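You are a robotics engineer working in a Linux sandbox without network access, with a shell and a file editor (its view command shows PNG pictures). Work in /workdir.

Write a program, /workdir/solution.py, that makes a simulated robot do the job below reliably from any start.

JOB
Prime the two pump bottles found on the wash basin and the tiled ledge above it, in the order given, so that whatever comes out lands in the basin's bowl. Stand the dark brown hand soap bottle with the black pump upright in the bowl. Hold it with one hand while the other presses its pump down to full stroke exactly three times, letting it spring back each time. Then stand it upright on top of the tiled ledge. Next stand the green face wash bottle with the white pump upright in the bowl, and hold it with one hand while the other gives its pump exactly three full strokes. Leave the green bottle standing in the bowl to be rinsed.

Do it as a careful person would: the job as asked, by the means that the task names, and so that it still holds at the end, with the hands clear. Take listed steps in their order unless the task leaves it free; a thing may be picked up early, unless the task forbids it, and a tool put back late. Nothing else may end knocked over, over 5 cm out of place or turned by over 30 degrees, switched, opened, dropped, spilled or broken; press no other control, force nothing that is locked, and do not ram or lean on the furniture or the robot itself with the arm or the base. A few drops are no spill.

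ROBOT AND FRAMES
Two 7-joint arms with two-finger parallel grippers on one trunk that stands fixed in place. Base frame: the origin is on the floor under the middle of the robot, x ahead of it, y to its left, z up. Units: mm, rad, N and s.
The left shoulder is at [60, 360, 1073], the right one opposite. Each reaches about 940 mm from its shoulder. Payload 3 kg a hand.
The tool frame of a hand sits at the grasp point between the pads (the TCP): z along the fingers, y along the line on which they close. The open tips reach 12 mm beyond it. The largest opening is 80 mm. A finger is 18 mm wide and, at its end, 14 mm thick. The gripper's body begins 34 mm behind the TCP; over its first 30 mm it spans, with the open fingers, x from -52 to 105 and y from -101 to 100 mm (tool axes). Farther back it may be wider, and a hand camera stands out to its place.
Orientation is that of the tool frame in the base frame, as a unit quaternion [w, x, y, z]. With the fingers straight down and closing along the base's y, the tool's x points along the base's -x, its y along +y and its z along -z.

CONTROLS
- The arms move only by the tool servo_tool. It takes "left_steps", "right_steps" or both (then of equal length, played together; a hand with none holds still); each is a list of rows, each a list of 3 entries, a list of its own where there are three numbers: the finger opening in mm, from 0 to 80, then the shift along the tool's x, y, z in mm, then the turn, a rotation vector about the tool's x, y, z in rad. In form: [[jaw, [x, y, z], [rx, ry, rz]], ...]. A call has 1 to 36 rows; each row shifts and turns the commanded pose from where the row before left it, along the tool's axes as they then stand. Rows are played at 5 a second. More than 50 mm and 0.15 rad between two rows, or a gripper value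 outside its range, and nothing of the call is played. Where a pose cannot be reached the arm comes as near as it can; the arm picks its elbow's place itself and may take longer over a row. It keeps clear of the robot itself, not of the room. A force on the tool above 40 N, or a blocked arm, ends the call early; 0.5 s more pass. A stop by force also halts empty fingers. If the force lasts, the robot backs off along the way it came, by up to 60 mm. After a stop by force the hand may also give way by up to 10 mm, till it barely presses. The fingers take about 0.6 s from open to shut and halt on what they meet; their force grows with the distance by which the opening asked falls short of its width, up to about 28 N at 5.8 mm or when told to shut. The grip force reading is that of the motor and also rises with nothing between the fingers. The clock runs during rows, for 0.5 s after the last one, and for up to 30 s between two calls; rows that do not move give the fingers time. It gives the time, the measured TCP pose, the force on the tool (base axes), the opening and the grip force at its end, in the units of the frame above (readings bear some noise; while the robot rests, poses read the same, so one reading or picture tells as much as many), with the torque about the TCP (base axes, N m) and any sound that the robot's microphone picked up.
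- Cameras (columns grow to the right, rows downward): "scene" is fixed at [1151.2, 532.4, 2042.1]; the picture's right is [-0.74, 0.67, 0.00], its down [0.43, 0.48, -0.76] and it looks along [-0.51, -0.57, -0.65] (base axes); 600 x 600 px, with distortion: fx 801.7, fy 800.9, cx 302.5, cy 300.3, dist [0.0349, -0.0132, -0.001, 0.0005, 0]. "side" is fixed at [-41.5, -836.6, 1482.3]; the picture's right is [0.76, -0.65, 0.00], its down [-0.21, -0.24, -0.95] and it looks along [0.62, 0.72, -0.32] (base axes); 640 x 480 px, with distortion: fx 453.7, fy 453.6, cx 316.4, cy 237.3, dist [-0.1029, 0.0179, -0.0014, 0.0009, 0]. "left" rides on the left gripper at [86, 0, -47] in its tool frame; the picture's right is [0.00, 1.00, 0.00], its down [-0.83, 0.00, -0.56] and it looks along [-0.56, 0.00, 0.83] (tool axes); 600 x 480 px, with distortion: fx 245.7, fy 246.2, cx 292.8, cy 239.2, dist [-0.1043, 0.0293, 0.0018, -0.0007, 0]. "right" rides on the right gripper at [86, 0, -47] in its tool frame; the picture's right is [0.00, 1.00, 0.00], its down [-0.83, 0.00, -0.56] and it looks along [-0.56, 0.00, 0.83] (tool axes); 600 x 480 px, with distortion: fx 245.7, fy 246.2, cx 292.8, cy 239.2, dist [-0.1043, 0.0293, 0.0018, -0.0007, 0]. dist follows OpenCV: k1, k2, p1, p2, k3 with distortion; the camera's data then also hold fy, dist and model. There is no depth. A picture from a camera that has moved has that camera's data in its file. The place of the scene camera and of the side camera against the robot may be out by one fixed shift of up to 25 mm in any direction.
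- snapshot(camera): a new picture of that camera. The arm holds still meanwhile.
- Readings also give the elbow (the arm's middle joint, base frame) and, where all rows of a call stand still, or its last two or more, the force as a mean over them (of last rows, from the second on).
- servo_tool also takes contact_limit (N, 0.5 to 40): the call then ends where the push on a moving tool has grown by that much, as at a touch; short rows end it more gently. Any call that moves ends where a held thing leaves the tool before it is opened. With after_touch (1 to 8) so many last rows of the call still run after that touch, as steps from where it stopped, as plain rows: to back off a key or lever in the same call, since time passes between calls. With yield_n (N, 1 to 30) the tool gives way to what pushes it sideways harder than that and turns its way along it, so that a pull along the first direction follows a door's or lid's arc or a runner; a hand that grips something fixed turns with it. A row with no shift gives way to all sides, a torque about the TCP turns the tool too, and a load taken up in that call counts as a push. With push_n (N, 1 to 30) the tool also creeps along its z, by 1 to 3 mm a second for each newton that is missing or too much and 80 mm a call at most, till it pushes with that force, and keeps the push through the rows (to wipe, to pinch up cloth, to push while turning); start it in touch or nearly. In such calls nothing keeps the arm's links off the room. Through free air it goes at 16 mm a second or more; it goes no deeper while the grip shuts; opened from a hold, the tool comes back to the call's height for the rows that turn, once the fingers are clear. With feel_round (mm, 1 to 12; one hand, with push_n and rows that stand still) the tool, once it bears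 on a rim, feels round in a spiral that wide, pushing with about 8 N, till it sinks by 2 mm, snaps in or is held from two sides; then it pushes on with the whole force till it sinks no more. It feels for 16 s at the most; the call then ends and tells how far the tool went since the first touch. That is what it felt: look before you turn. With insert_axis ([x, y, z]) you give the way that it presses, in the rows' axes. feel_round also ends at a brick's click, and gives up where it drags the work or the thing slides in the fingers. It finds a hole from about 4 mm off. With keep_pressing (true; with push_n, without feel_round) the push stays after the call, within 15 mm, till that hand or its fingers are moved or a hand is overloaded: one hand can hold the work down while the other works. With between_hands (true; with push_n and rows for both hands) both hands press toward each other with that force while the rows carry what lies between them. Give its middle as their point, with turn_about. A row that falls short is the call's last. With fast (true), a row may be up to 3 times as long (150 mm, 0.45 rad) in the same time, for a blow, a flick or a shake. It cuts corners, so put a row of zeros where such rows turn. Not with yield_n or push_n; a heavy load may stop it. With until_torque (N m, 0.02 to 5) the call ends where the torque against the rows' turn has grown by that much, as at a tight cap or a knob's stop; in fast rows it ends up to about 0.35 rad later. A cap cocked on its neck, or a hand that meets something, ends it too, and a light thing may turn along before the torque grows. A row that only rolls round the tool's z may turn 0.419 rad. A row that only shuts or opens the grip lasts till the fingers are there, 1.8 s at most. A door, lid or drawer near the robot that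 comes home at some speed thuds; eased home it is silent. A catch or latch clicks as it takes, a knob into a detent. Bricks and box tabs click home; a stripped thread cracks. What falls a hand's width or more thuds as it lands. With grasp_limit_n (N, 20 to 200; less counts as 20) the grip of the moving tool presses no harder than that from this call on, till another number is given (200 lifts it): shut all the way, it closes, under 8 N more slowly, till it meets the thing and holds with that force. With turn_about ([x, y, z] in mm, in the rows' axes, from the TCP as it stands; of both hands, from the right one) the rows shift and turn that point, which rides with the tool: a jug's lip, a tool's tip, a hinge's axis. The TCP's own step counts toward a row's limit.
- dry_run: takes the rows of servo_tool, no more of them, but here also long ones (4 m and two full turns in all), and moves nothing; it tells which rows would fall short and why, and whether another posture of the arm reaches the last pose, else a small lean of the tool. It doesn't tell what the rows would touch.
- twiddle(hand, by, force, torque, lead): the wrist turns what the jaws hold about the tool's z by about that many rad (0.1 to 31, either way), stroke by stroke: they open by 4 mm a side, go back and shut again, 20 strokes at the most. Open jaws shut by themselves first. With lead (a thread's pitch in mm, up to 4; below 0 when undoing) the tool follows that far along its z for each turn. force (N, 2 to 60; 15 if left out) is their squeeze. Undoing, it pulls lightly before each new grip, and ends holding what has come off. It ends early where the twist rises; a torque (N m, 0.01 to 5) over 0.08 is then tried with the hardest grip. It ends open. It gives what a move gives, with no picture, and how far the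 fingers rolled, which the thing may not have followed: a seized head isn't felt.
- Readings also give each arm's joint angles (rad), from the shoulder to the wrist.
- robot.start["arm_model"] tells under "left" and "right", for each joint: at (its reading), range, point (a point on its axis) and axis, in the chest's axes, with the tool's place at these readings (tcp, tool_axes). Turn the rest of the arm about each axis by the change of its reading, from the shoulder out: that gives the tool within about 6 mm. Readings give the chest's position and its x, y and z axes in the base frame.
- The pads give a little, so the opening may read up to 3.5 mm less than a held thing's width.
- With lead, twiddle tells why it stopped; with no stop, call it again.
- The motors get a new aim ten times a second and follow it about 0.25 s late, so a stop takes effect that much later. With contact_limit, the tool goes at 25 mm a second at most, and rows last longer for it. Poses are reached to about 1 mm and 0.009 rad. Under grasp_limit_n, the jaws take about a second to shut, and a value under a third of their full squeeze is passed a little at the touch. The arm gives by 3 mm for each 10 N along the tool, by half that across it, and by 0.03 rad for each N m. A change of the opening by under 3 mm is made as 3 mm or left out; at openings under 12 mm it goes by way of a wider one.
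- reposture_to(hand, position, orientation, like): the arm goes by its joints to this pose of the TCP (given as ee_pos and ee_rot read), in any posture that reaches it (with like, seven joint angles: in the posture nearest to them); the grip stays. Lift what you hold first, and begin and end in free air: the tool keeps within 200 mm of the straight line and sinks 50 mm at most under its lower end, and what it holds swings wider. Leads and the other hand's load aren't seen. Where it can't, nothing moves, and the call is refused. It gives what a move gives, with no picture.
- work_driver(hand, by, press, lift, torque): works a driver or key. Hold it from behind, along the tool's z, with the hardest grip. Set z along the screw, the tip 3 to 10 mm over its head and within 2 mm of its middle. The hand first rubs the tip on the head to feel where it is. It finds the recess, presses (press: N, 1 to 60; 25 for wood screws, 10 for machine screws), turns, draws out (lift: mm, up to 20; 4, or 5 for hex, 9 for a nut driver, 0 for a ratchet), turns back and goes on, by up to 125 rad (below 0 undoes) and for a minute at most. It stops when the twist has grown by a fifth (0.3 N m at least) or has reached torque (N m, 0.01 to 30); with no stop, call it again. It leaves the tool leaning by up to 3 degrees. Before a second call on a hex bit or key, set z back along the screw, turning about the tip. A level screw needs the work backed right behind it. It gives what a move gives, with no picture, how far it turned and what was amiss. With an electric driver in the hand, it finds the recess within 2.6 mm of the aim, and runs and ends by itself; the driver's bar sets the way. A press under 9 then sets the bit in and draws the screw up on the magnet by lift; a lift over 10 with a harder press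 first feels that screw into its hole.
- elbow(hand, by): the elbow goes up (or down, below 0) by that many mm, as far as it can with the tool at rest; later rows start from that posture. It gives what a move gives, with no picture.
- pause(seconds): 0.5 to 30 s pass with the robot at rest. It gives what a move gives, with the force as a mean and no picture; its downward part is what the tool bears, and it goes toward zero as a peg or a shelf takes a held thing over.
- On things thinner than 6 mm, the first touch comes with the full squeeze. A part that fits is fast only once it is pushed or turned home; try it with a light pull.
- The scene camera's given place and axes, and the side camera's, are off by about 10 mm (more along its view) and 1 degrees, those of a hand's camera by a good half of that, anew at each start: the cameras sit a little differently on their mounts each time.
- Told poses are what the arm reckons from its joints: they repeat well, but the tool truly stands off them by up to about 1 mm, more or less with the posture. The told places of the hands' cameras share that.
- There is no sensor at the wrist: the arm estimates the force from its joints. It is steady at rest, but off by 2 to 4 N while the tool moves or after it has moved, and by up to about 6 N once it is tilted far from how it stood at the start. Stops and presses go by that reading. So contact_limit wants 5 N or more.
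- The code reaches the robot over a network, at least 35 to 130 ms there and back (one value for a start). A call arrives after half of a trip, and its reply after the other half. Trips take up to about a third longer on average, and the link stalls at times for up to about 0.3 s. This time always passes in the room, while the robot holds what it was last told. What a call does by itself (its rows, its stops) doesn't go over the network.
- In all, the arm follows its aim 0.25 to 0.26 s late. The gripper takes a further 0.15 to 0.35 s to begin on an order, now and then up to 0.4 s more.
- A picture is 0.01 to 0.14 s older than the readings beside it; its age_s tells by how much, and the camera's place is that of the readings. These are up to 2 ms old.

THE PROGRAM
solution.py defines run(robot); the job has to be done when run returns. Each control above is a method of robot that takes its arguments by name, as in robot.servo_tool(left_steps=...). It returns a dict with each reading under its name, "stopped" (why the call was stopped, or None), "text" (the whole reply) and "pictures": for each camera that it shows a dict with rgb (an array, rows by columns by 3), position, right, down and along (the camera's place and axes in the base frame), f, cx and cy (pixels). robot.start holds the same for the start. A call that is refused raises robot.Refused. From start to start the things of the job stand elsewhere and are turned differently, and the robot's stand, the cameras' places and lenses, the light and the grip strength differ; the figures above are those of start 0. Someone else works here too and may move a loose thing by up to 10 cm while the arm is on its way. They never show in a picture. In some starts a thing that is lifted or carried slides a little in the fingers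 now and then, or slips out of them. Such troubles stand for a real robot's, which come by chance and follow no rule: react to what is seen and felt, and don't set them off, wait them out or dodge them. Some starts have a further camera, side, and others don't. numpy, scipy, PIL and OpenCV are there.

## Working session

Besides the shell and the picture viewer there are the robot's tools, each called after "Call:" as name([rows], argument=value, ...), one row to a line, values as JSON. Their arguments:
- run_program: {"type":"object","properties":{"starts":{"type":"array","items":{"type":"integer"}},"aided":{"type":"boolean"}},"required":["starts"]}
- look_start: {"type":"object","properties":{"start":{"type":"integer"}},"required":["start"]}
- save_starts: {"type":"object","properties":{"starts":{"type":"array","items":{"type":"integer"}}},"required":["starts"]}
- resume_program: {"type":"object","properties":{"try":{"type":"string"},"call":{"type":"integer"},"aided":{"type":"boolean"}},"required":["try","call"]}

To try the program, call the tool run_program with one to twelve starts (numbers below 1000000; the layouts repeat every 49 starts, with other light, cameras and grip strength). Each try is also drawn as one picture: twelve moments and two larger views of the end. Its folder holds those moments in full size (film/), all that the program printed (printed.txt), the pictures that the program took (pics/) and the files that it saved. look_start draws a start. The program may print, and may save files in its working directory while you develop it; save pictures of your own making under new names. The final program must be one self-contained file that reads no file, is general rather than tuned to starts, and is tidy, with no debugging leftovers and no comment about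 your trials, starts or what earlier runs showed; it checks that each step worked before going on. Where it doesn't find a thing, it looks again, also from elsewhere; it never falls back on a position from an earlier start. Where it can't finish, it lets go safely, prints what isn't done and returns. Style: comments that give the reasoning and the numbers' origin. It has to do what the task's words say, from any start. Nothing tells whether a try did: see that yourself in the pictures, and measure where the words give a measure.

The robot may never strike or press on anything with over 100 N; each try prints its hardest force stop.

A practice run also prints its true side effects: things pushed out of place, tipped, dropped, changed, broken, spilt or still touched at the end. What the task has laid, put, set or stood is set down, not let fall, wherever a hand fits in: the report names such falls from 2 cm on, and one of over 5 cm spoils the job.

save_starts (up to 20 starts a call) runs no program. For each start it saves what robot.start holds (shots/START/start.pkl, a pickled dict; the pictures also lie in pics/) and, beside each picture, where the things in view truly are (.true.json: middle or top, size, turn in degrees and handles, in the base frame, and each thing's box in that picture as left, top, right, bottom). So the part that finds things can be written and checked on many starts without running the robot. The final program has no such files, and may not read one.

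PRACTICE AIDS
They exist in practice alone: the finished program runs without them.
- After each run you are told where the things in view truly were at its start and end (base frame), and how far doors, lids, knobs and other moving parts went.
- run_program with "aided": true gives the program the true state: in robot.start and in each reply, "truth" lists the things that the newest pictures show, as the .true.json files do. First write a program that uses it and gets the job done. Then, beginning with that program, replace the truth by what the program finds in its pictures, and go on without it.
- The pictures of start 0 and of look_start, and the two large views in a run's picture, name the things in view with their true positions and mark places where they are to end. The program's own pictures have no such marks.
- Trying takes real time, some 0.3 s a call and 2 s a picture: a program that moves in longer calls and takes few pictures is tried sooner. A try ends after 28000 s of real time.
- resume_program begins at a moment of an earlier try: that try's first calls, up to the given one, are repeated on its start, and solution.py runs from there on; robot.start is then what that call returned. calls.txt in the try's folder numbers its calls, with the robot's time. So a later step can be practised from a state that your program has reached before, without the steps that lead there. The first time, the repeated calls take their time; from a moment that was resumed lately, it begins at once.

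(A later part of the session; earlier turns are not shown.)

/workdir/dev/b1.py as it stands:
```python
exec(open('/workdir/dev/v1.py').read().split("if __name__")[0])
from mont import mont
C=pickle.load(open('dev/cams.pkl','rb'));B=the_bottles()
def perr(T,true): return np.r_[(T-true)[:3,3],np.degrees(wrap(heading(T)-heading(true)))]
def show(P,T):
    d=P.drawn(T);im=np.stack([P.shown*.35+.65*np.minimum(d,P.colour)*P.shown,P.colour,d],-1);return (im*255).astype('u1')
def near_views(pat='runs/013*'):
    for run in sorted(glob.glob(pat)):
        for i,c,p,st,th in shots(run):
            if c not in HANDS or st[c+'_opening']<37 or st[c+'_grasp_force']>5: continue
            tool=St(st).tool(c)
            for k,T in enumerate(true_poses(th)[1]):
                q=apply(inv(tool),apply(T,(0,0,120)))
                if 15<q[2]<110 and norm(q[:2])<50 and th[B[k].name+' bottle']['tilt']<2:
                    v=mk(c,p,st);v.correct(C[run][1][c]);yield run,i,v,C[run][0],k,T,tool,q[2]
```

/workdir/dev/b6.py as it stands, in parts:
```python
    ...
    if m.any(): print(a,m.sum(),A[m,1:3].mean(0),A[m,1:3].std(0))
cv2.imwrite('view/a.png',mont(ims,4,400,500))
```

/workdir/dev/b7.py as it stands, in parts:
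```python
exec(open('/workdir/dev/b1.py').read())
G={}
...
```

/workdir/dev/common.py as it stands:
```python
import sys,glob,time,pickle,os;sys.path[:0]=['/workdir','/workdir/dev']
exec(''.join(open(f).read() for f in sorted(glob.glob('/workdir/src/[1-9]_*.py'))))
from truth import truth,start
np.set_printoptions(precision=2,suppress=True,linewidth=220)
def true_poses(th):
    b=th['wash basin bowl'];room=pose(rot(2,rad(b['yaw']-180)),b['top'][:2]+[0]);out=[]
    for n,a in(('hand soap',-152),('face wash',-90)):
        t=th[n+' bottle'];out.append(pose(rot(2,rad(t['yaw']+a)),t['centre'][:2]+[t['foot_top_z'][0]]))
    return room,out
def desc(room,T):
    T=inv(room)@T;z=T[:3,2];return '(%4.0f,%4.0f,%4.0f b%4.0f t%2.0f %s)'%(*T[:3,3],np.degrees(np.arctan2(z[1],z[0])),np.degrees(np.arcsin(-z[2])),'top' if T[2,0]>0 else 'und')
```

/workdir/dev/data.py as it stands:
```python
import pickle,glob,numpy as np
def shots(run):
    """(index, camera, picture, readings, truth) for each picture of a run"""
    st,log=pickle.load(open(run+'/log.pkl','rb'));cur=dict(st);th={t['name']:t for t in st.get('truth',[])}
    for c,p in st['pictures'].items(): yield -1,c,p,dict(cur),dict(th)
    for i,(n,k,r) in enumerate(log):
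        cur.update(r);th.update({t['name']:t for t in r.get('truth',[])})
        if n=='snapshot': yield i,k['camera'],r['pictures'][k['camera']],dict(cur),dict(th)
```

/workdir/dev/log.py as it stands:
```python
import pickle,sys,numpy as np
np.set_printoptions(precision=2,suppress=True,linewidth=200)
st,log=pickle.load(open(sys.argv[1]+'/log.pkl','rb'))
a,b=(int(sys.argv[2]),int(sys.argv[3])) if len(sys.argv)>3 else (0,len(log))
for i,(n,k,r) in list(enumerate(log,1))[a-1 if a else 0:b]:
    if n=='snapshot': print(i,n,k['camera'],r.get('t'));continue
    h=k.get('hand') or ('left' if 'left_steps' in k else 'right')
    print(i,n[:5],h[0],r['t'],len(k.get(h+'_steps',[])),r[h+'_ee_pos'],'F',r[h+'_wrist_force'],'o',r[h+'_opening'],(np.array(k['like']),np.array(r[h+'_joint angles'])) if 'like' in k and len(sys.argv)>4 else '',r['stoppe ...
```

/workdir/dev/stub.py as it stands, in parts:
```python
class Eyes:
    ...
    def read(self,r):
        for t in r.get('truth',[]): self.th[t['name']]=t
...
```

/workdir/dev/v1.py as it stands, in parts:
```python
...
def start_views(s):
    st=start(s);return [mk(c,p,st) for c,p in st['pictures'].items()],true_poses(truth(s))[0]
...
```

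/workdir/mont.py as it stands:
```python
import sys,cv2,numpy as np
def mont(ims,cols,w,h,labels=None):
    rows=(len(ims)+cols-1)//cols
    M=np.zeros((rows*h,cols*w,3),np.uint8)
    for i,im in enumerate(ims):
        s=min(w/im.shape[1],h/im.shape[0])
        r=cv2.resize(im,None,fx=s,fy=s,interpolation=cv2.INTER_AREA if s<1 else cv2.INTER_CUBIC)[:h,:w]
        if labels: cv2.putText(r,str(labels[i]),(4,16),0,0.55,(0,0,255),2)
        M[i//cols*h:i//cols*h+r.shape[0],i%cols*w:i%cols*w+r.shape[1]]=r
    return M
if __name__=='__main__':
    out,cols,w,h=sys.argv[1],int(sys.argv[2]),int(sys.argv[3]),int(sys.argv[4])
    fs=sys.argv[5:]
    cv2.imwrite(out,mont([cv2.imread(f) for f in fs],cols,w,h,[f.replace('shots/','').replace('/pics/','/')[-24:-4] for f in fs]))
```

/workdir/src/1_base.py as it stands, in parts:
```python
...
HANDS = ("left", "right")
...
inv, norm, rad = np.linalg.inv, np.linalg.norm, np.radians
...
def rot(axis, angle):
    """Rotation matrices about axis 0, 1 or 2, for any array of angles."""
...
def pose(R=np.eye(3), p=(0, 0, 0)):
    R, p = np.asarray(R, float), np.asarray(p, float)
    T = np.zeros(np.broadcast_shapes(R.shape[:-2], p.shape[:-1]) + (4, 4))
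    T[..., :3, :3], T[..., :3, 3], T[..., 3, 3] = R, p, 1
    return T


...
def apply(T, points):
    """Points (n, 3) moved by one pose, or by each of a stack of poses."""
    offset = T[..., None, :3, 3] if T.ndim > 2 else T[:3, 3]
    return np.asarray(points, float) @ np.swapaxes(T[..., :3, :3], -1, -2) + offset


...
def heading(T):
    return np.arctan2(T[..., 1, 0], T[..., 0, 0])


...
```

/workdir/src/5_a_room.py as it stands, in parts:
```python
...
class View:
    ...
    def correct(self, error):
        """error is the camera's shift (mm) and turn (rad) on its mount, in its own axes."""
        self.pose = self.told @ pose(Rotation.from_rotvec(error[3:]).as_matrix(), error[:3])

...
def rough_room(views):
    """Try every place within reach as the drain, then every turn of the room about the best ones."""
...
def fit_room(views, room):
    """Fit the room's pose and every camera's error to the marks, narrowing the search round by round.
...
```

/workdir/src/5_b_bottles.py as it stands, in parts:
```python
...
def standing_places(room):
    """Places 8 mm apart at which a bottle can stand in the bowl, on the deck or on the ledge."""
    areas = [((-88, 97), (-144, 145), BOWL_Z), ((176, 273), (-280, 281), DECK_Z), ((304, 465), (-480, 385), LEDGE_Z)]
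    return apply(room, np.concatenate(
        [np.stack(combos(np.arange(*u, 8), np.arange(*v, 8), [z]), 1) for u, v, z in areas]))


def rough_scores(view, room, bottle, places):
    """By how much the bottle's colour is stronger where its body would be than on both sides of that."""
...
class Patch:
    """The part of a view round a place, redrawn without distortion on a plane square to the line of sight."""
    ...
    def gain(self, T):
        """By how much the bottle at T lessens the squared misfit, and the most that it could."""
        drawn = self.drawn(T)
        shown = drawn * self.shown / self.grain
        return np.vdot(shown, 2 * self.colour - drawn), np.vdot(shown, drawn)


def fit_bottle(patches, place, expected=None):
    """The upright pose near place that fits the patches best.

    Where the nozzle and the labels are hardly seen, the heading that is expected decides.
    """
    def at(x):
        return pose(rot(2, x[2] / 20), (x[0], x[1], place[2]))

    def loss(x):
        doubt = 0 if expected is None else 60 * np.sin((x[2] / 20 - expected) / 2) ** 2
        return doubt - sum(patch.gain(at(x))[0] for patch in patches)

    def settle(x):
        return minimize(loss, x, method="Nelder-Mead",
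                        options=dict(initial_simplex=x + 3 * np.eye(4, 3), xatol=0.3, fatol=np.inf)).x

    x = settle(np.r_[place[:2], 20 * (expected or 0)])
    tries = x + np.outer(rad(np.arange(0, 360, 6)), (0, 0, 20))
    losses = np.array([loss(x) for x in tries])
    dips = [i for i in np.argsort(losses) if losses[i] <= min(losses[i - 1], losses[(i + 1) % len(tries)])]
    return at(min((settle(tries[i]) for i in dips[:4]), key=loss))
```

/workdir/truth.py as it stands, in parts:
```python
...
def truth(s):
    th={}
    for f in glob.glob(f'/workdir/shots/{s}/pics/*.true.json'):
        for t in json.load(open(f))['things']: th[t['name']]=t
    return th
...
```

```bash
cd /workdir && export OMP_NUM_THREADS=1 && python3 - <<'E'
p='src/5_b_bottles.py';s=open(p).read()
a=s.index('def fit_bottle')
s=s[:a]+'''TURNS = rad(np.arange(0, 360, 5))


def fit_bottle(patches, T, doubts):
    """The upright pose near T that fits the patches best.

    Not every view shows the nozzle or a label.  So what earlier views held against each of the
    TURNS from T is added in as doubts, and the doubts that are left are returned with the pose.
    """
    def at(xy, turn):
        return pose(rot(2, heading(T) + turn), (*xy, T[2, 3]))

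    def loss(xy, turn):
        return -sum(patch.gain(at(xy, turn))[0] for patch in patches)

    def settle(xy, turn):
        return minimize(loss, xy, (turn,), "Nelder-Mead",
                        options=dict(initial_simplex=xy + 4 * np.eye(3, 2), xatol=0.3, fatol=np.inf)).x

    # The best place shifts a little as the bottle is turned, so it is found anew for each eighth of a turn.
    places = [settle(T[:2, 3], turn) for turn in TURNS[::9]]
    places = [places[round(i / 9) % 8] for i in range(len(TURNS))]
    doubts = doubts + [loss(xy, turn) for xy, turn in zip(places, TURNS)]
    best = np.argmin(doubts)
    return at(settle(places[best], TURNS[best]), TURNS[best]), np.roll(doubts - doubts[best], -best)
'''
open(p,'w').write(s)
E
cat > dev/mkset2.py <<'E'
exec(open('/workdir/dev/v1.py').read().split("if __name__")[0])
out={}
for s in range(52):
    V,true=start_views(s);out[s]=fit_room(V,rough_room([v for v in V if v.camera in HANDS]))[:2]
pickle.dump(out,open('dev/cams_start.pkl','wb'))
E
python3 dev/mkset2.py
cat > dev/b8.py <<'E'
exec(open('/workdir/dev/b1.py').read())
CS=pickle.load(open('dev/cams_start.pkl','rb'));E=[[],[]];ims=[];t=time.time()
for s in range(52):
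    V,true=start_views(s);room,errs=CS[s]
    for v in V: v.correct(errs[v.camera])
    places=standing_places(room)
    for k,T in enumerate(true_poses(truth(s))[1]):
        S=np.array([rough_scores(v,room,B[k],places) for v in V]);sc=S.sum(0);j=sc.argmax();far=norm(places-T[:3,3],axis=1)>60
        P=[Patch(v,room,B[k],places[j]) for v in V];F,db=fit_bottle(P,pose(p=places[j]),np.zeros(72));G=np.array([p.gain(F) for p in P]);e=perr(F,T)
        E[k].append(np.r_[e[:2],e[3],sc[j],sc[far].max(),G[:,0].sum()/G[:,1].sum(),G[:,1].sum(),db[6:-5].min()])
        if norm(e[:3])>7 or abs(e[3])>15 or sc[far].max()>.7*sc[j]:
            print(s,k,e,'rough',S[:,j],'%.2f'%sc[far].max(),apply(inv(room),places[far][sc[far].argmax()]),'q',G[:,0]/(G[:,1]+1e-9),'margin %.0f'%db[6:-5].min(),flush=True)
            l=[show(p,F) for p in P]+[np.zeros((160,160,3),'u1')];cv2.putText(l[0],'%d %.0f'%(s,e[3]),(1,12),0,.4,(255,255,255));ims+=l[:4]
print(time.time()-t)
for k in (0,1): print(np.percentile(E[k],[0,5,25,50,75,95,100],axis=0))
cv2.imwrite('view/a.png',mont(ims[:64],8,200,200))
E
python3 dev/b8.py
```

```text
1 1 [-2.58 -9.93  0.   -6.  ] rough [0.63 0.   1.   0.83] 1.43 [ 448.   56. 1195.] q [0.43 0.   1.03 1.1 ] margin 89
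2 0 [4.09 0.4  0.   3.  ] rough [1.   0.37 0.75 0.54] 1.95 [ 376.  144. 1195.] q [1.05 1.07 1.12 1.02] margin 149
3 1 [-6.98 -9.73  0.   -6.  ] rough [1.   0.17 0.83 0.  ] 0.78 [ 304.  200. 1195.] q [1.01 0.27 1.03 0.  ] margin 296
5 1 [-4.09  5.8   0.   -1.  ] rough [1.   1.   0.   0.83] 0.50 [ 384. -104. 1195.] q [1.   0.99 0.   1.04] margin 474
12 0 [ -0.02  -2.54   0.   156.  ] rough [1.   0.81 0.8  0.  ] 1.00 [ 464. -280. 1195.] q [1.02 0.97 0.99 0.  ] margin 44
15 0 [  3.41   4.27   0.   156.  ] rough [0.5  0.62 0.5  0.64] 1.36 [ 16.   16.  766.5] q [1.   1.15 0.98 0.97] margin 4
19 0 [ 3.46 -0.97  0.    4.  ] rough [0.9  0.45 0.8  0.  ] 1.67 [ 464. -288. 1195.] q [1.06 1.11 1.13 0.84] margin 90
23 1 [-4.46  2.03  0.    6.  ] rough [0.52 0.6  0.   0.48] 1.15 [ 360.   -8. 1195.] q [0.79 1.09 0.   1.01] margin 358
25 0 [ -17.32 -360.9   315.    140.  ] rough [0.81 0.17 0.   0.49] 1.47 [ 456. -248. 1195.] q [0.59 0.57 0.   0.21] margin 88
30 0 [ 5.   -6.16  0.   -5.  ] rough [0.97 0.74 0.76 0.98] 1.31 [240. -32. 880.] q [1.03 1.02 1.03 0.99] margin 164
33 0 [ 1.81 -8.08  0.    4.  ] rough [0.89 0.97 0.73 0.73] 1.54 [ 272. -192.  880.] q [0.99 1.02 0.99 0.79] margin 140
33 1 [  3.57 -10.54   0.    -5.  ] rough [0.83 0.   0.69 0.83] 1.27 [ 408.   48. 1195.] q [1.02 0.   1.14 1.03] margin 457
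37 0 [  1.77  -0.39   0.   129.  ] rough [0.98 0.81 0.89 0.51] 1.06 [ 16.    0.  766.5] q [0.97 1.   0.98 0.87] margin 9
37 1 [ 1.37 -6.88  0.    3.  ] rough [1.   0.   0.89 0.83] 0.83 [ 320.   80. 1195.] q [ 1.05 -0.    1.05  1.1 ] margin 206
42 0 [-2.   -9.87  0.   -1.  ] rough [0.91 0.9  0.31 0.76] 1.43 [ 248. -152.  880.] q [1.01 1.02 0.95 1.01] margin 73
42 1 [ -1.01 -15.99   0.     2.  ] rough [0.66 0.   0.67 0.68] 0.85 [ 328.   32. 1195.] q [1.02 0.   0.74 1.17] margin 329
50 1 [ -3.88 -10.22   0.    -6.  ] rough [0.81 0.   0.98 0.87] 1.36 [ 456.   64. 1195.] q [0.99 0.   0.99 0.93] margin 68
51 0 [4.11 2.59 0.   3.  ] rough [0.8  0.34 0.33 0.37] 1.31 [ 32.   16.  766.5] q [1.09 1.11 1.16 0.76] margin 19
80.48419761657715
[[ -17.32 -360.9   -11.      1.47    0.87    0.51 3185.53    4.44]
 [  -3.41   -7.32   -7.      1.97    1.02    0.9  3919.78   21.84]
 [  -0.42   -4.16   -4.      2.65    1.19    0.95 4999.95   67.87]
 [   1.31   -2.44   -1.      3.13    1.31    0.99 5805.96  112.96]
 [   2.01   -0.37    3.25    3.43    1.44    1.01 6210.36  143.52]
 [   3.74    3.22  133.95    3.79    1.75    1.06 6808.13  199.04]
 [   5.      6.49  156.      3.9     2.04    1.1  7250.75  250.28]]
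[[  -6.98  -15.99   -6.      1.6     0.5     0.8  2157.94   65.91]
 [  -4.25  -10.06   -5.45    1.92    0.55    0.94 3036.99  124.24]
 [  -0.9    -3.7    -2.      2.45    0.75    1.   4024.2   311.5 ]
 [   0.83   -2.      1.      2.7     0.89    1.03 4641.44  406.41]
 [   1.61    1.13    4.      2.95    1.12    1.07 5459.73  535.57]
 [   3.1     4.52    7.45    3.81    1.39    1.1  6516.86  740.52]
 [   3.57    5.8    12.      3.99    1.7     1.13 7148.93  868.77]]
```

View /workdir/view/a.png

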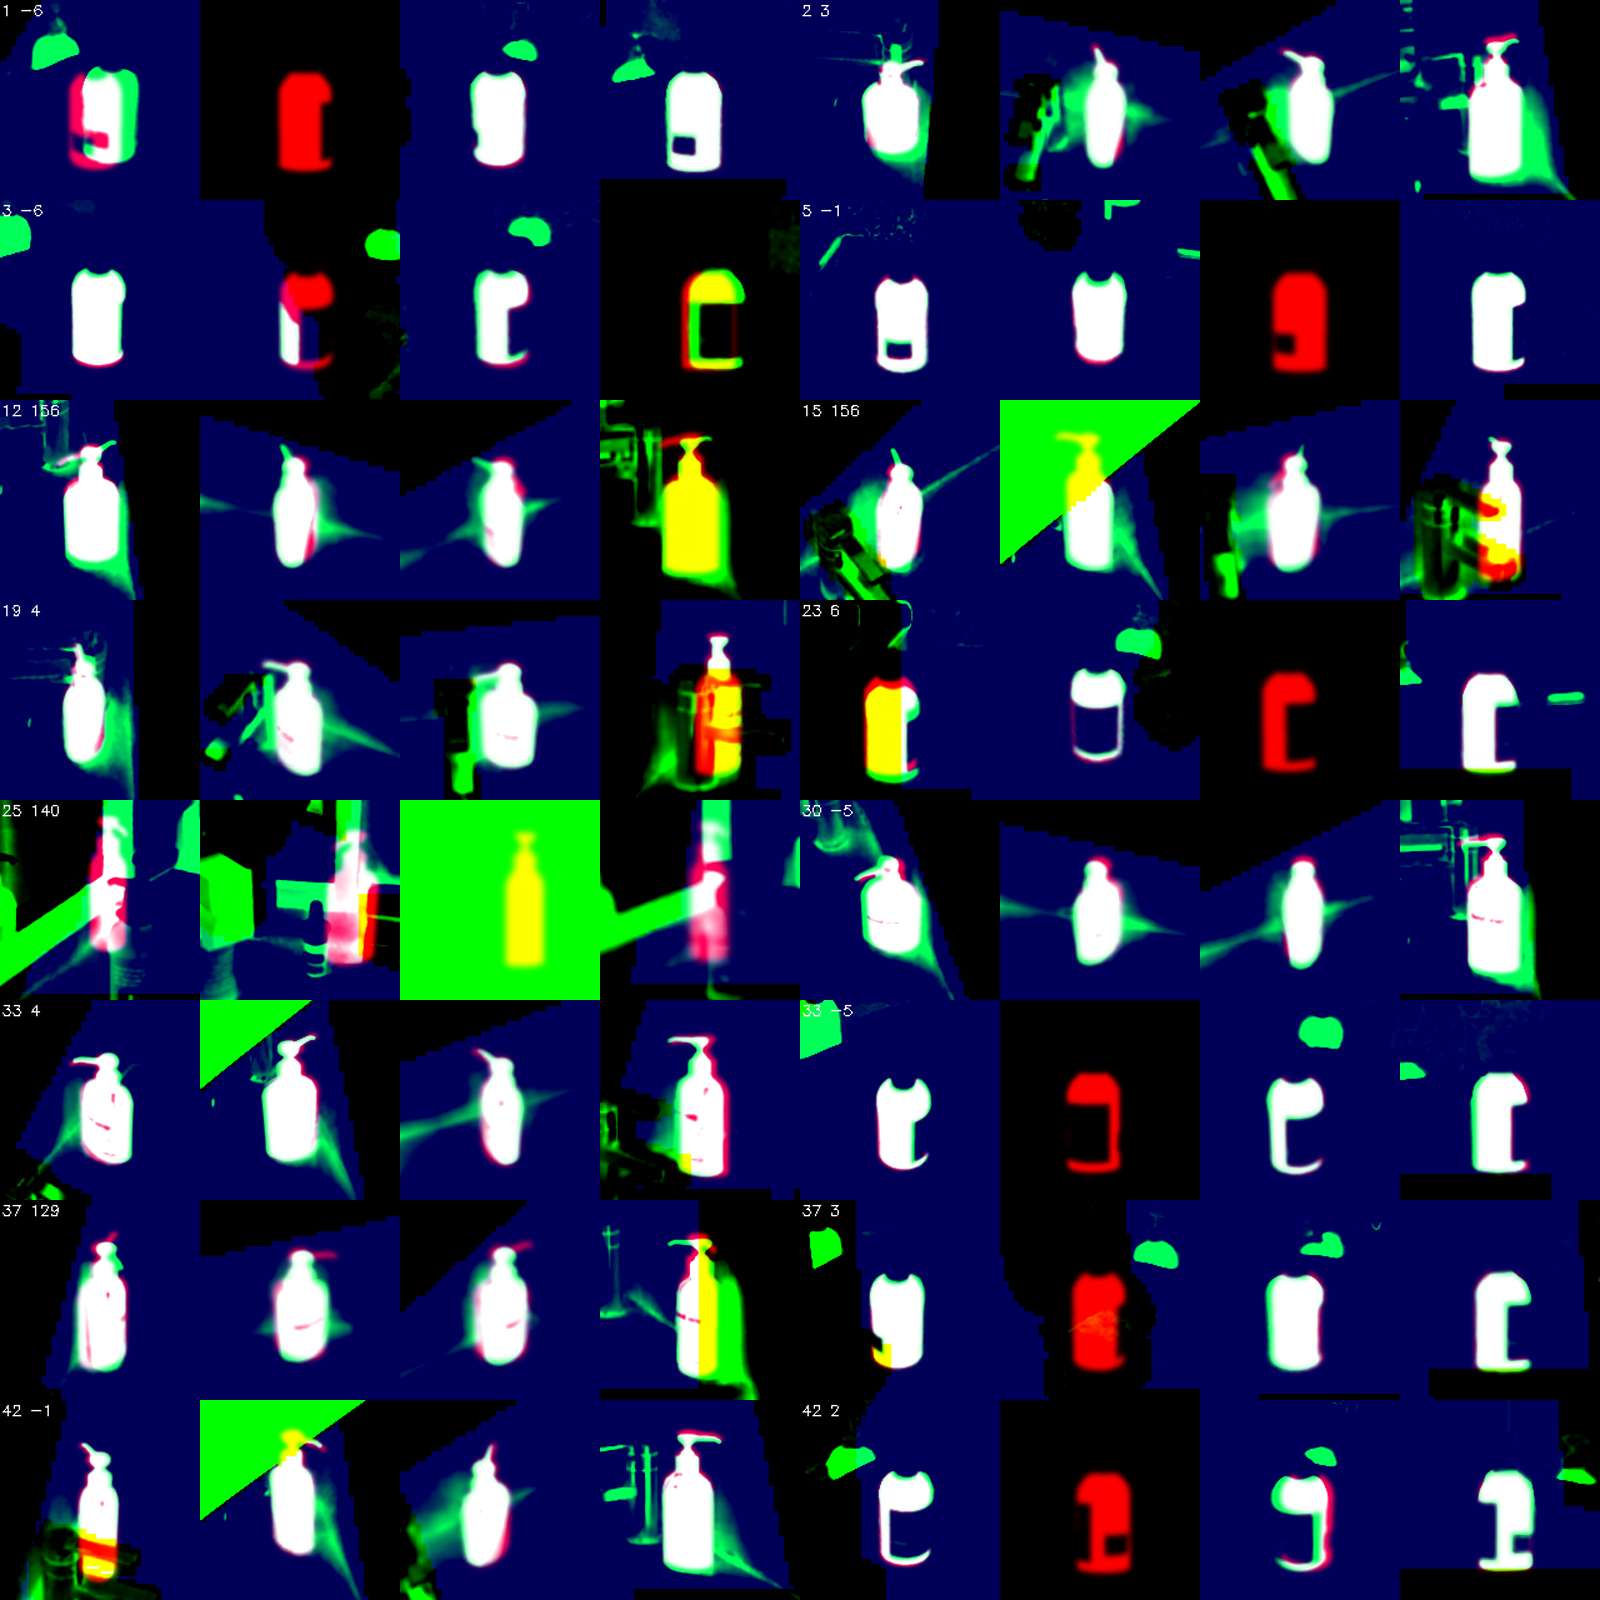

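```bash
cd /workdir && export OMP_NUM_THREADS=1 && ls runs/013_start132 && cat runs/013_start132/printed.txt | cut -c1-220 | head -50; echo ======; cat runs/013_start103/printed.txt | cut -c1-220 | head -40
```

```text
calls.txt
film
film.png
log.pkl
pics
printed.txt
solution.py
  home left [ 0.6 -0.1  0.1  0.9  0.   2.3  0.8] True
  home right [ 0.6 -0.1  0.1  1.   0.   2.3  0.7] True
-- move hand soap left m116 (232,-244,1013 b-14 t20 top) (10,77,900 b80 t20 top) 18.4
  stage left off 0.05 merit 60
  grip left 58.0 28.6 26.0 [-4.4, 1.9, 2.4]
  lifted 23.7 [0.4, 1.0, -1.4]
    left hand soap [585.0, -140.0, 964.0] 105.0 1
  over 23.7 [1.4, 2.2, -0.9]
    left hand soap [368.0, 185.0, 901.0] -160.0 0
  down stopped in row 4 (left hand):  [-0.9 -0.1 20.4] [1.3, 0.7, 2.4] 23.7
  placed [ 0.1  1.4 -0.5] -2
  home left [ 0.3  0.4  0.9  2.1 -0.7  2.  -0.3] True
-- prime right m138 (9,78,899 b88 t10 und) (9,81,935 b-72 t90 top) 78.2
  stage right off 0.04 merit 51
  grip right 58 27.9 26.2 [1.7, 2.0, -1.9]
  stage left off 0.01 merit 54
    push 17.1 0.5    push 10.6 3.7    push 9.9 3.9    push 22.2 -0.7    push 34.1 -0.8
    push 24.3 0.5    push 31.7 -0.5
    push 20.3 1.2    push 13.2 4.0    push 24.9 -0.6    push 31.7 -0.6
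  home left [ 1.5 -1.  -0.8  2.6 -0.6  1.4 -3.3] True
  home right [ 1.  -0.  -0.2  2.6  2.3  1.  -2.8] True
-- move hand soap left m120 (8,78,899 b68 t20 top) (342,-141,1328 b20 t20 top) 159.4
  stage left off 0.05 merit 60
  grip left 58.0 28.6 25.7 [2.1, 1.4, 3.7]
  lifted 28.6 [2.3, 2.0, -2.7]
    left hand soap [368.0, 186.0, 871.0] -161.0 0
  over 28.6 [-0.7, 2.0, -0.5]
    left hand soap [705.0, -34.0, 1311.0] 151.0 0
  down stopped in row 15 (left hand): [-0.1  0.4 -0.2] [0.4, 0.3, 2.3] 28.6
  placed [ 0. -0.  0.] -1
  home left [ 0.2  0.3  0.9  1.3 -1.4  1.4 -1.8] True
-- move face wash right m116 (321,59,1321 b21 t30 top) (8,79,892 b20 t30 top) 211.5
  stage right off 0.04 merit 60
  grip right 58.0 28.3 26.0 [1.6, -0.1, 2.9]
  lifted 28.3 [-0.6, 0.4, -5.2]
    right face wash [669.0, 165.0, 1294.0] 172.0 0
  over 28.3 [-0.1, 1.3, -3.0]
    right face wash [367.0, 185.0, 973.0] 171.0 1
  down stopped in row 14 (right hand) [0.2 0.3 1.5] [0.9, 0.0, -3.7] 27.9
  placed [-0.3  2.   0.5] -3
  home right [ 0.5 -0.1  0.8  2.4 -1.5  0.8 -1. ] True
-- prime right m138 (8,77,892 b87 t10 und) (8,80,928 b-73 t90 top) 281.4
  stage right off 0.01 merit 49
  grip right 58 28.1 26.0 [0.4, -0.2, 0.7]
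  stage left off 0.01 merit 54
    push 19.0 0.5    push 30.0 -0.6
    push 22.1 0.0    push 30.4 -0.6
    push 22.6 0.2    push 14.6 3.9    push 23.6 -0.6    push 32.7 -0.7
  home left [ 1.5 -1.  -0.8  2.8 -0.7  1.2 -3.2] True
  home right [ 0.7 -0.   0.3  2.6  2.5  0.9 -2.8] True
======
  home left [ 0.  -0.1 -0.   1.6 -0.   1.7  0. ] True
  home right [ 0.4 -0.5  0.1  1.1  0.1  2.5  0.5] True
  SPARE
-- move hand soap left m64 (207,-172,1012 b10 t-0 top) (219,-200,1012 b-0 t-0 top) 18.6
  stage left off 0.01 merit 49
  grip left 58.0 28.0 34.1 [0.3, 1.0, -2.7]
  lifted 28.0 [1.0, 0.8, -7.6]
    left hand soap [418.0, -372.0, 985.0] -83.0 0
  over 28.0 [0.0, 0.8, -7.2]
    left hand soap [415.0, -408.0, 1091.0] -93.0 0
  down stopped in row 15 (left hand): [-0.3 -0.1 -0.1] [0.8, 0.6, -4.1] 28.0
  placed [0.6 0.3 0. ] 1
  home left [ 0.7  0.3  0.6  1.9 -2.5  0.8 -0.7] True
  SPARE
-- move hand soap right m70 (219,-199,1012 b-29 t-0 top) (220,-228,1012 b-40 t-0 top) 91.4
  stage right off 0.01 merit 54
  grip right 58.0 28.2 33.4 [-3.2, -0.3, 4.1]
  lifted 28.2 [-4.4, 0.0, 1.0]
    right hand soap [407.0, -400.0, 984.0] -92.0 0
  over 28.2 [-2.9, 0.3, 0.9]
    right hand soap [395.0, -431.0, 1079.0] -103.0 0
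  down stopped in row 13 (right hand) [ 0.3 -0.2  0.5] [-2.8, 0.7, 2.9] 28.2
  placed [-0.3  0.4  0. ] -0
  home right [ 0.3 -0.1  0.5  2.5 -0.9  2.  -0.6] True
  SPARE
-- move hand soap left m78 (220,-229,1012 b-40 t-0 top) (220,-228,1012 b-40 t-0 top) 144.7
  stage left off 0.02 merit 57
  grip left 58.0 28.2 34.2 [-0.5, 1.0, -4.4]
  lifted 28.2 [0.8, 1.9, -6.0]
    left hand soap [385.0, -423.0, 985.0] -103.0 0
  over 28.2 [0.2, 1.1, -6.3]
    left hand soap [393.0, -429.0, 1053.0] -103.0 0
  down stopped in row 15 (left hand): [ 1.2 -0.3 -0.3] [-0.6, 1.6, -1.9] 28.2
  placed [-0.5 -0.5  0. ] -0
  home left [0.4 0.5 0.7 1.8 2.5 0.7 0.2] True
  SPARE
-- move hand soap left m80 (220,-228,1012 b-40 t-0 top) (220,152,1012 b-50 t-0 top) 204.7
  stage left off 0.01 merit 57
  grip left 38.0 28.2 33.8 [0.4, 0.8, -2.7]
  lifted 23.2 [0.2, 1.4, -7.1]
```

```bash
cd /workdir && grep -h "down\|push" runs/013*/printed.txt | cut -c1-150 | awk '/down/{print; next} {n++; if (n%3==1) print}'
```

```text
  down stopped in row 15 (left hand): [-0.3 -0.1 -0.1] [0.8, 0.6, -4.1] 28.0
  down stopped in row 13 (right hand) [ 0.3 -0.2  0.5] [-2.8, 0.7, 2.9] 28.2
  down stopped in row 15 (left hand): [ 1.2 -0.3 -0.3] [-0.6, 1.6, -1.9] 28.2
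  down stopped in row 13 (right hand) [-0.4  0.   0.8] [-2.1, 1.5, 1.9] 27.8
    push 16.9 1.0    push 32.1 0.5
  down stopped in row 14 (right hand) [-1.2 -0.8  0.3] [-1.3, 1.2, 4.0] 28.5
  down stopped in row 11 (right hand) [0.1 0.9 3.8] [-3.5, 1.2, 4.2] 28.5
    push 16.1 -0.8    push 33.8 -0.9
  down stopped in row 14 (right hand) [-0.2 -0.1 -0.1] [-1.7, -2.4, -1.9] 27.6
    push 15.0 2.2    push 22.7 -0.1    push 30.9 -0.1
  down stopped in row 14 (left hand): [-0.1  0.2 -0.7] [-1.5, 0.3, 1.7] 28.6
  down stopped in row 14 (left hand): [0.5 0.5 0.6] [-2.3, 0.6, -2.4] 28.6
    push 17.1 -0.5    push 31.7 -1.1
  down stopped in row 14 (left hand): [1.1 0.  0.1] [1.8, 1.4, 1.7] 27.8
    push 15.9 1.8    push 23.9 -0.7    push 29.6 -0.8
  down stopped in row 15 (left hand): [-0.1  0.5 -0.6] [2.9, 4.4, 0.6] 27.4
  down stopped in row 13 (left hand): [-0.6  0.1  0.7] [4.5, 2.9, -0.5] 62.6
    push 17.0 2.4    push 24.4 0.5    push 30.6 0.5
  down stopped in row 14 (right hand) [ 0.3  0.7 -0. ] [1.1, 1.8, 1.0] 27.8
    push 14.6 1.2    push 26.4 0.3    push 32.5 0.2
  down stopped in row 14 (left hand): [ 0.5 -0.5 -0.1] [4.8, -3.5, -1.6] 28.5
  down stopped in row 13 (left hand): [ 0.2 -1.1  0.2] [-1.1, -2.4, -2.2] 28.5
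    push 16.3 -0.5    push 35.6 -1.0
  down stopped in row 13 (left hand): [0.1 0.4 0.8] [2.1, -3.3, -2.3] 28.5
    push 17.6 -0.8    push 30.7 -1.5
  down stopped in row 15 (left hand): [-1.3 -0.7 -1. ] [1.0, -3.6, -4.1] 28.5
  down stopped in row 13 (right hand) [ 0.6 -0.5  2.4] [0.1, -0.3, -4.8] 27.4
    push 16.5 -0.2    push 27.8 -1.5    push 33.9 -1.5
  down stopped in row 14 (right hand) [ 0.3 -0.1  1. ] [-2.3, 1.4, -4.1] 28.1
    push 20.2 0.9    push 32.3 -0.2
  down stopped in row 15 (left hand): [-0.5 -0.7 -0.2] [0.4, 2.3, -2.3] 27.6
  down stopped in row 14 (left hand): [-0.2  0.8  1.4] [0.4, 1.2, -1.1] 27.4
    push 17.8 1.2    push 26.3 0.6    push 30.5 0.6
  down stopped in row 15 (left hand): [ 0.1  0.8 -0.2] [0.4, 1.4, 0.3] 27.5
  down stopped in row 14 (left hand): [-0.   0.1  0.8] [-1.3, 1.9, -1.8] 28.6
    push 16.4 -0.5    push 34.7 -1.0
  down stopped in row 14 (left hand): [ 0.7 -0.  -0.1] [4.9, -2.6, -0.8] 28.4
  down stopped in row 13 (left hand): [-0.3 -0.4  0.2] [1.8, 1.7, -3.2] 27.5
    push 21.6 0.5    push 32.7 0.3
  down stopped in row 11 (left hand): [-0.1  0.1  6.4] [4.4, -1.1, -3.4] 27.5
  down stopped in row 14 (right hand) [ 0.1 -1.   0.1] [1.7, -2.0, -5.3] 28.6
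    push 20.0 1.9    push 30.5 0.9
  down stopped in row 4 (left hand):  [-0.9 -0.1 20.4] [1.3, 0.7, 2.4] 23.7
    push 17.1 0.5    push 10.6 3.7    push 9.9 3.9    push 22.2 -0.7    push 34.1 -0.8
  down stopped in row 15 (left hand): [-0.1  0.4 -0.2] [0.4, 0.3, 2.3] 28.6
  down stopped in row 14 (right hand) [0.2 0.3 1.5] [0.9, 0.0, -3.7] 27.9
    push 19.0 0.5    push 30.0 -0.6
  down stopped in row 13 (left hand): [ 0.3 -0.2 -0.3] [1.0, 1.1, -3.1] 27.7
    push 15.6 0.2    push 31.1 -1.0
  down stopped in row 13 (left hand): [ 0.9 -0.6  0.7] [2.0, 1.2, 0.8] 27.7
  down stopped in row 14 (left hand): [1.3 0.8 0.1] [1.7, 0.2, -3.0] 28.5
    push 14.8 -0.7    push 34.2 -0.9
  down stopped in row 14 (left hand): [ 0.  -0.1 -0. ] [3.0, 1.2, -3.4] 27.8
    push 15.2 0.6    push 31.6 0.1
  down stopped in row 16 (right hand) [-0.3 -0.1 -0.3] [0.6, -1.4, -2.6] 27.6
  down stopped in row 14 (left hand): [-0.3  0.2 -0.6] [1.4, 1.1, -4.5] 28.8
    push 18.2 0.8    push 27.9 -0.5    push 33.7 -0.6
  down stopped in row 14 (left hand): [-0.3  0.1 -0.6] [-2.0, 2.3, -0.3] 28.6
    push 17.2 2.8    push 23.8 0.1    push 30.5 -0.0
  down stopped in row 15 (left hand): [-1.   0.5 -0.1] [-1.7, 5.1, -1.9] 28.4
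  down stopped in row 14 (left hand): [ 0.3  0.1 -0.1] [0.1, -0.5, -2.7] 28.8
    push 14.4 0.8    push 26.6 0.2    push 30.6 0.2
```

```bash
cd /workdir && sed -n 40,50p runs/013_start103/printed.txt | cut -c1-250; python3 dev/log.py runs/013_start103 94 112; python3 - <<'E'
import pickle
st,log=pickle.load(open('/workdir/runs/013_start103/log.pkl','rb'))
for i in range(96,108):
    n,k,r=log[i];print(i+1,n,r.get('left_grasp_force'),[(t['centre'],t['yaw'],t['tilt']) for t in r.get('truth',[]) if t['name']=='hand soap bottle'],r['text'][:400] if r.get('stopped') else '')
E
```

```text
  lifted 23.2 [0.2, 1.4, -7.1]
    left hand soap [387.0, -420.0, 960.0] -103.0 4
Trying again: the left hand stayed 365 mm short: stopped in row 4 (left hand): the held thing left the tool; the commanded pose is now the measured one
Trying again: the left hand stayed 67 mm short: stopped in row 6 (left hand): the force on the tool passed its limit at 43 N (the readings are from after the stop); the commanded pose is now the measured one
  truth {'name': 'hand soap bottle', 'centre': [382.0, -393.0, 951.0], 'size': [68.0, 49.0, 139.0], 'yaw': -93.0, 'tilt': 5, 'foot_top_z': [878.0, 1024.0]}
  home left [0.6 0.6 0.6 1.7 2.5 0.7 0.2] True
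    left hand soap [385.0, -400.0, 949.0] -93.0 0
-- move hand soap right m72 (187,-210,1011 b-80 t20 top) (-42,2,900 b-55 t20 top) 256.2
  stage right off 0.03 merit 46
  grip right 58.0 27.8 33.9 [-1.8, 3.7, 1.2]
  lifted 27.8 [-1.2, 2.3, -0.4]
94 servo l 233.9 3 [391.7, -398.3, 1011.2] F [0.2, 1.7, -2.5] o 38.2  
95 snapshot left None
96 servo l 235.3 4 [395.0, -427.8, 1013.1] F [-0.3, 1.8, -2.2] o 38.2  
97 servo l 237.4 6 [395.2, -427.8, 1012.9] F [0.4, 0.8, -2.7] o 28.2  
98 servo l 239.0 5 [385.8, -418.4, 1046.1] F [0.2, 1.4, -7.1] o 23.2  
99 snapshot left None
100 servo l 240.2 31 [385.9, -382.4, 1092.1] F [0.3, 0.5, -2.8] o 0.0  stopped in row 4 (left hand): the held thing left the tool; the commanded pose is now the measured one
101 snapshot scene None
102 servo l 243.0 10 [380.8, -350.8, 1049.4] F [-0.6, 0.7, 2.7] o 0.0  stopped in row 6 (left hand): the force on the tool passed its limit at 43 N (the readings are from after the stop); the commanded pose is now the measured one
103 snapshot scene None
104 servo l 249.9 28 [534.1, 210.2, 1501.6] F [0.1, -0.8, -2.2] o 0.0  
105 servo l 253.5 15 [205.7, 446.5, 1610.6] F [1.0, -2.8, -2.0] o 0.0  
106 servo l 256.2 10 [230.9, 360.2, 1404.7] F [0.0, -1.3, -2.2] o 0.0  
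107 snapshot left None
108 servo r 276.2 6 [223.2, -231.9, 1369.8] F [-0.9, -2.4, 0.0] o 58.2  
109 servo r 278.1 6 [307.0, -182.6, 1239.1] F [-0.6, -1.6, 2.2] o 58.2  
110 servo r 280.3 8 [367.2, -274.6, 1070.3] F [-4.1, 3.5, 4.3] o 58.2  
111 snapshot right None
112 snapshot scene None
97 servo_tool 33.8 [([395.0, -430.0, 950.0], -103.0, 0)] 
98 servo_tool 34.0 [([387.0, -420.0, 960.0], -103.0, 4)] 
99 snapshot None [([387.0, -420.0, 960.0], -103.0, 4)] 
100 servo_tool 23.9 [([385.0, -399.0, 949.0], -93.0, 0)] t: 240.2
left_ee_pos: [385.9, -382.4, 1092.1]
left_ee_rot: [0.484, 0.514, -0.485, 0.516]
left_wrist_force: [0.3, 0.5, -2.8]
left_wrist_torque: [-0.66, -0.1, 0.15]
left_opening: 0.0
left_grasp_force: 23.9
left_joint angles: [0.663, 0.62, 0.564, 1.553, 2.391, 0.532, 0.337]
left_elbow: [222.0, 177.1, 1290.2]
right_ee_pos: [230.2, -360.1, 1403.3]
right_ee_rot: [0.002, -0.39, 0.921, 0.001]
right_wrist_
101 snapshot None [([385.0, -399.0, 949.0], -93.0, 0)] 
102 servo_tool 24.6 [([382.0, -393.0, 951.0], -93.0, 5)] t: 243.0
left_ee_pos: [380.8, -350.8, 1049.4]
left_ee_rot: [0.492, 0.505, -0.47, 0.531]
left_wrist_force: [-0.6, 0.7, 2.7]
left_wrist_torque: [-0.85, -0.14, 0.23]
left_opening: 0.0
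left_grasp_force: 24.6
left_joint angles: [0.6, 0.592, 0.56, 1.738, 2.487, 0.719, 0.213]
left_elbow: [229.1, 191.8, 1296.0]
right_ee_pos: [230.3, -360.2, 1403.2]
right_ee_rot: [0.002, -0.39, 0.921, 0.001]
right_wrist_fo
103 snapshot None [([382.0, -393.0, 951.0], -93.0, 5)] 
104 servo_tool 24.6 [([385.0, -400.0, 949.0], -93.0, 0)] 
105 servo_tool 24.0 [([385.0, -400.0, 949.0], -93.0, 0)] 
106 servo_tool 24.7 [([385.0, -400.0, 949.0], -93.0, 0)] 
107 snapshot None [([385.0, -400.0, 949.0], -93.0, 0)] 
108 servo_tool 24.7 [([385.0, -400.0, 949.0], -93.0, 0)] 
```

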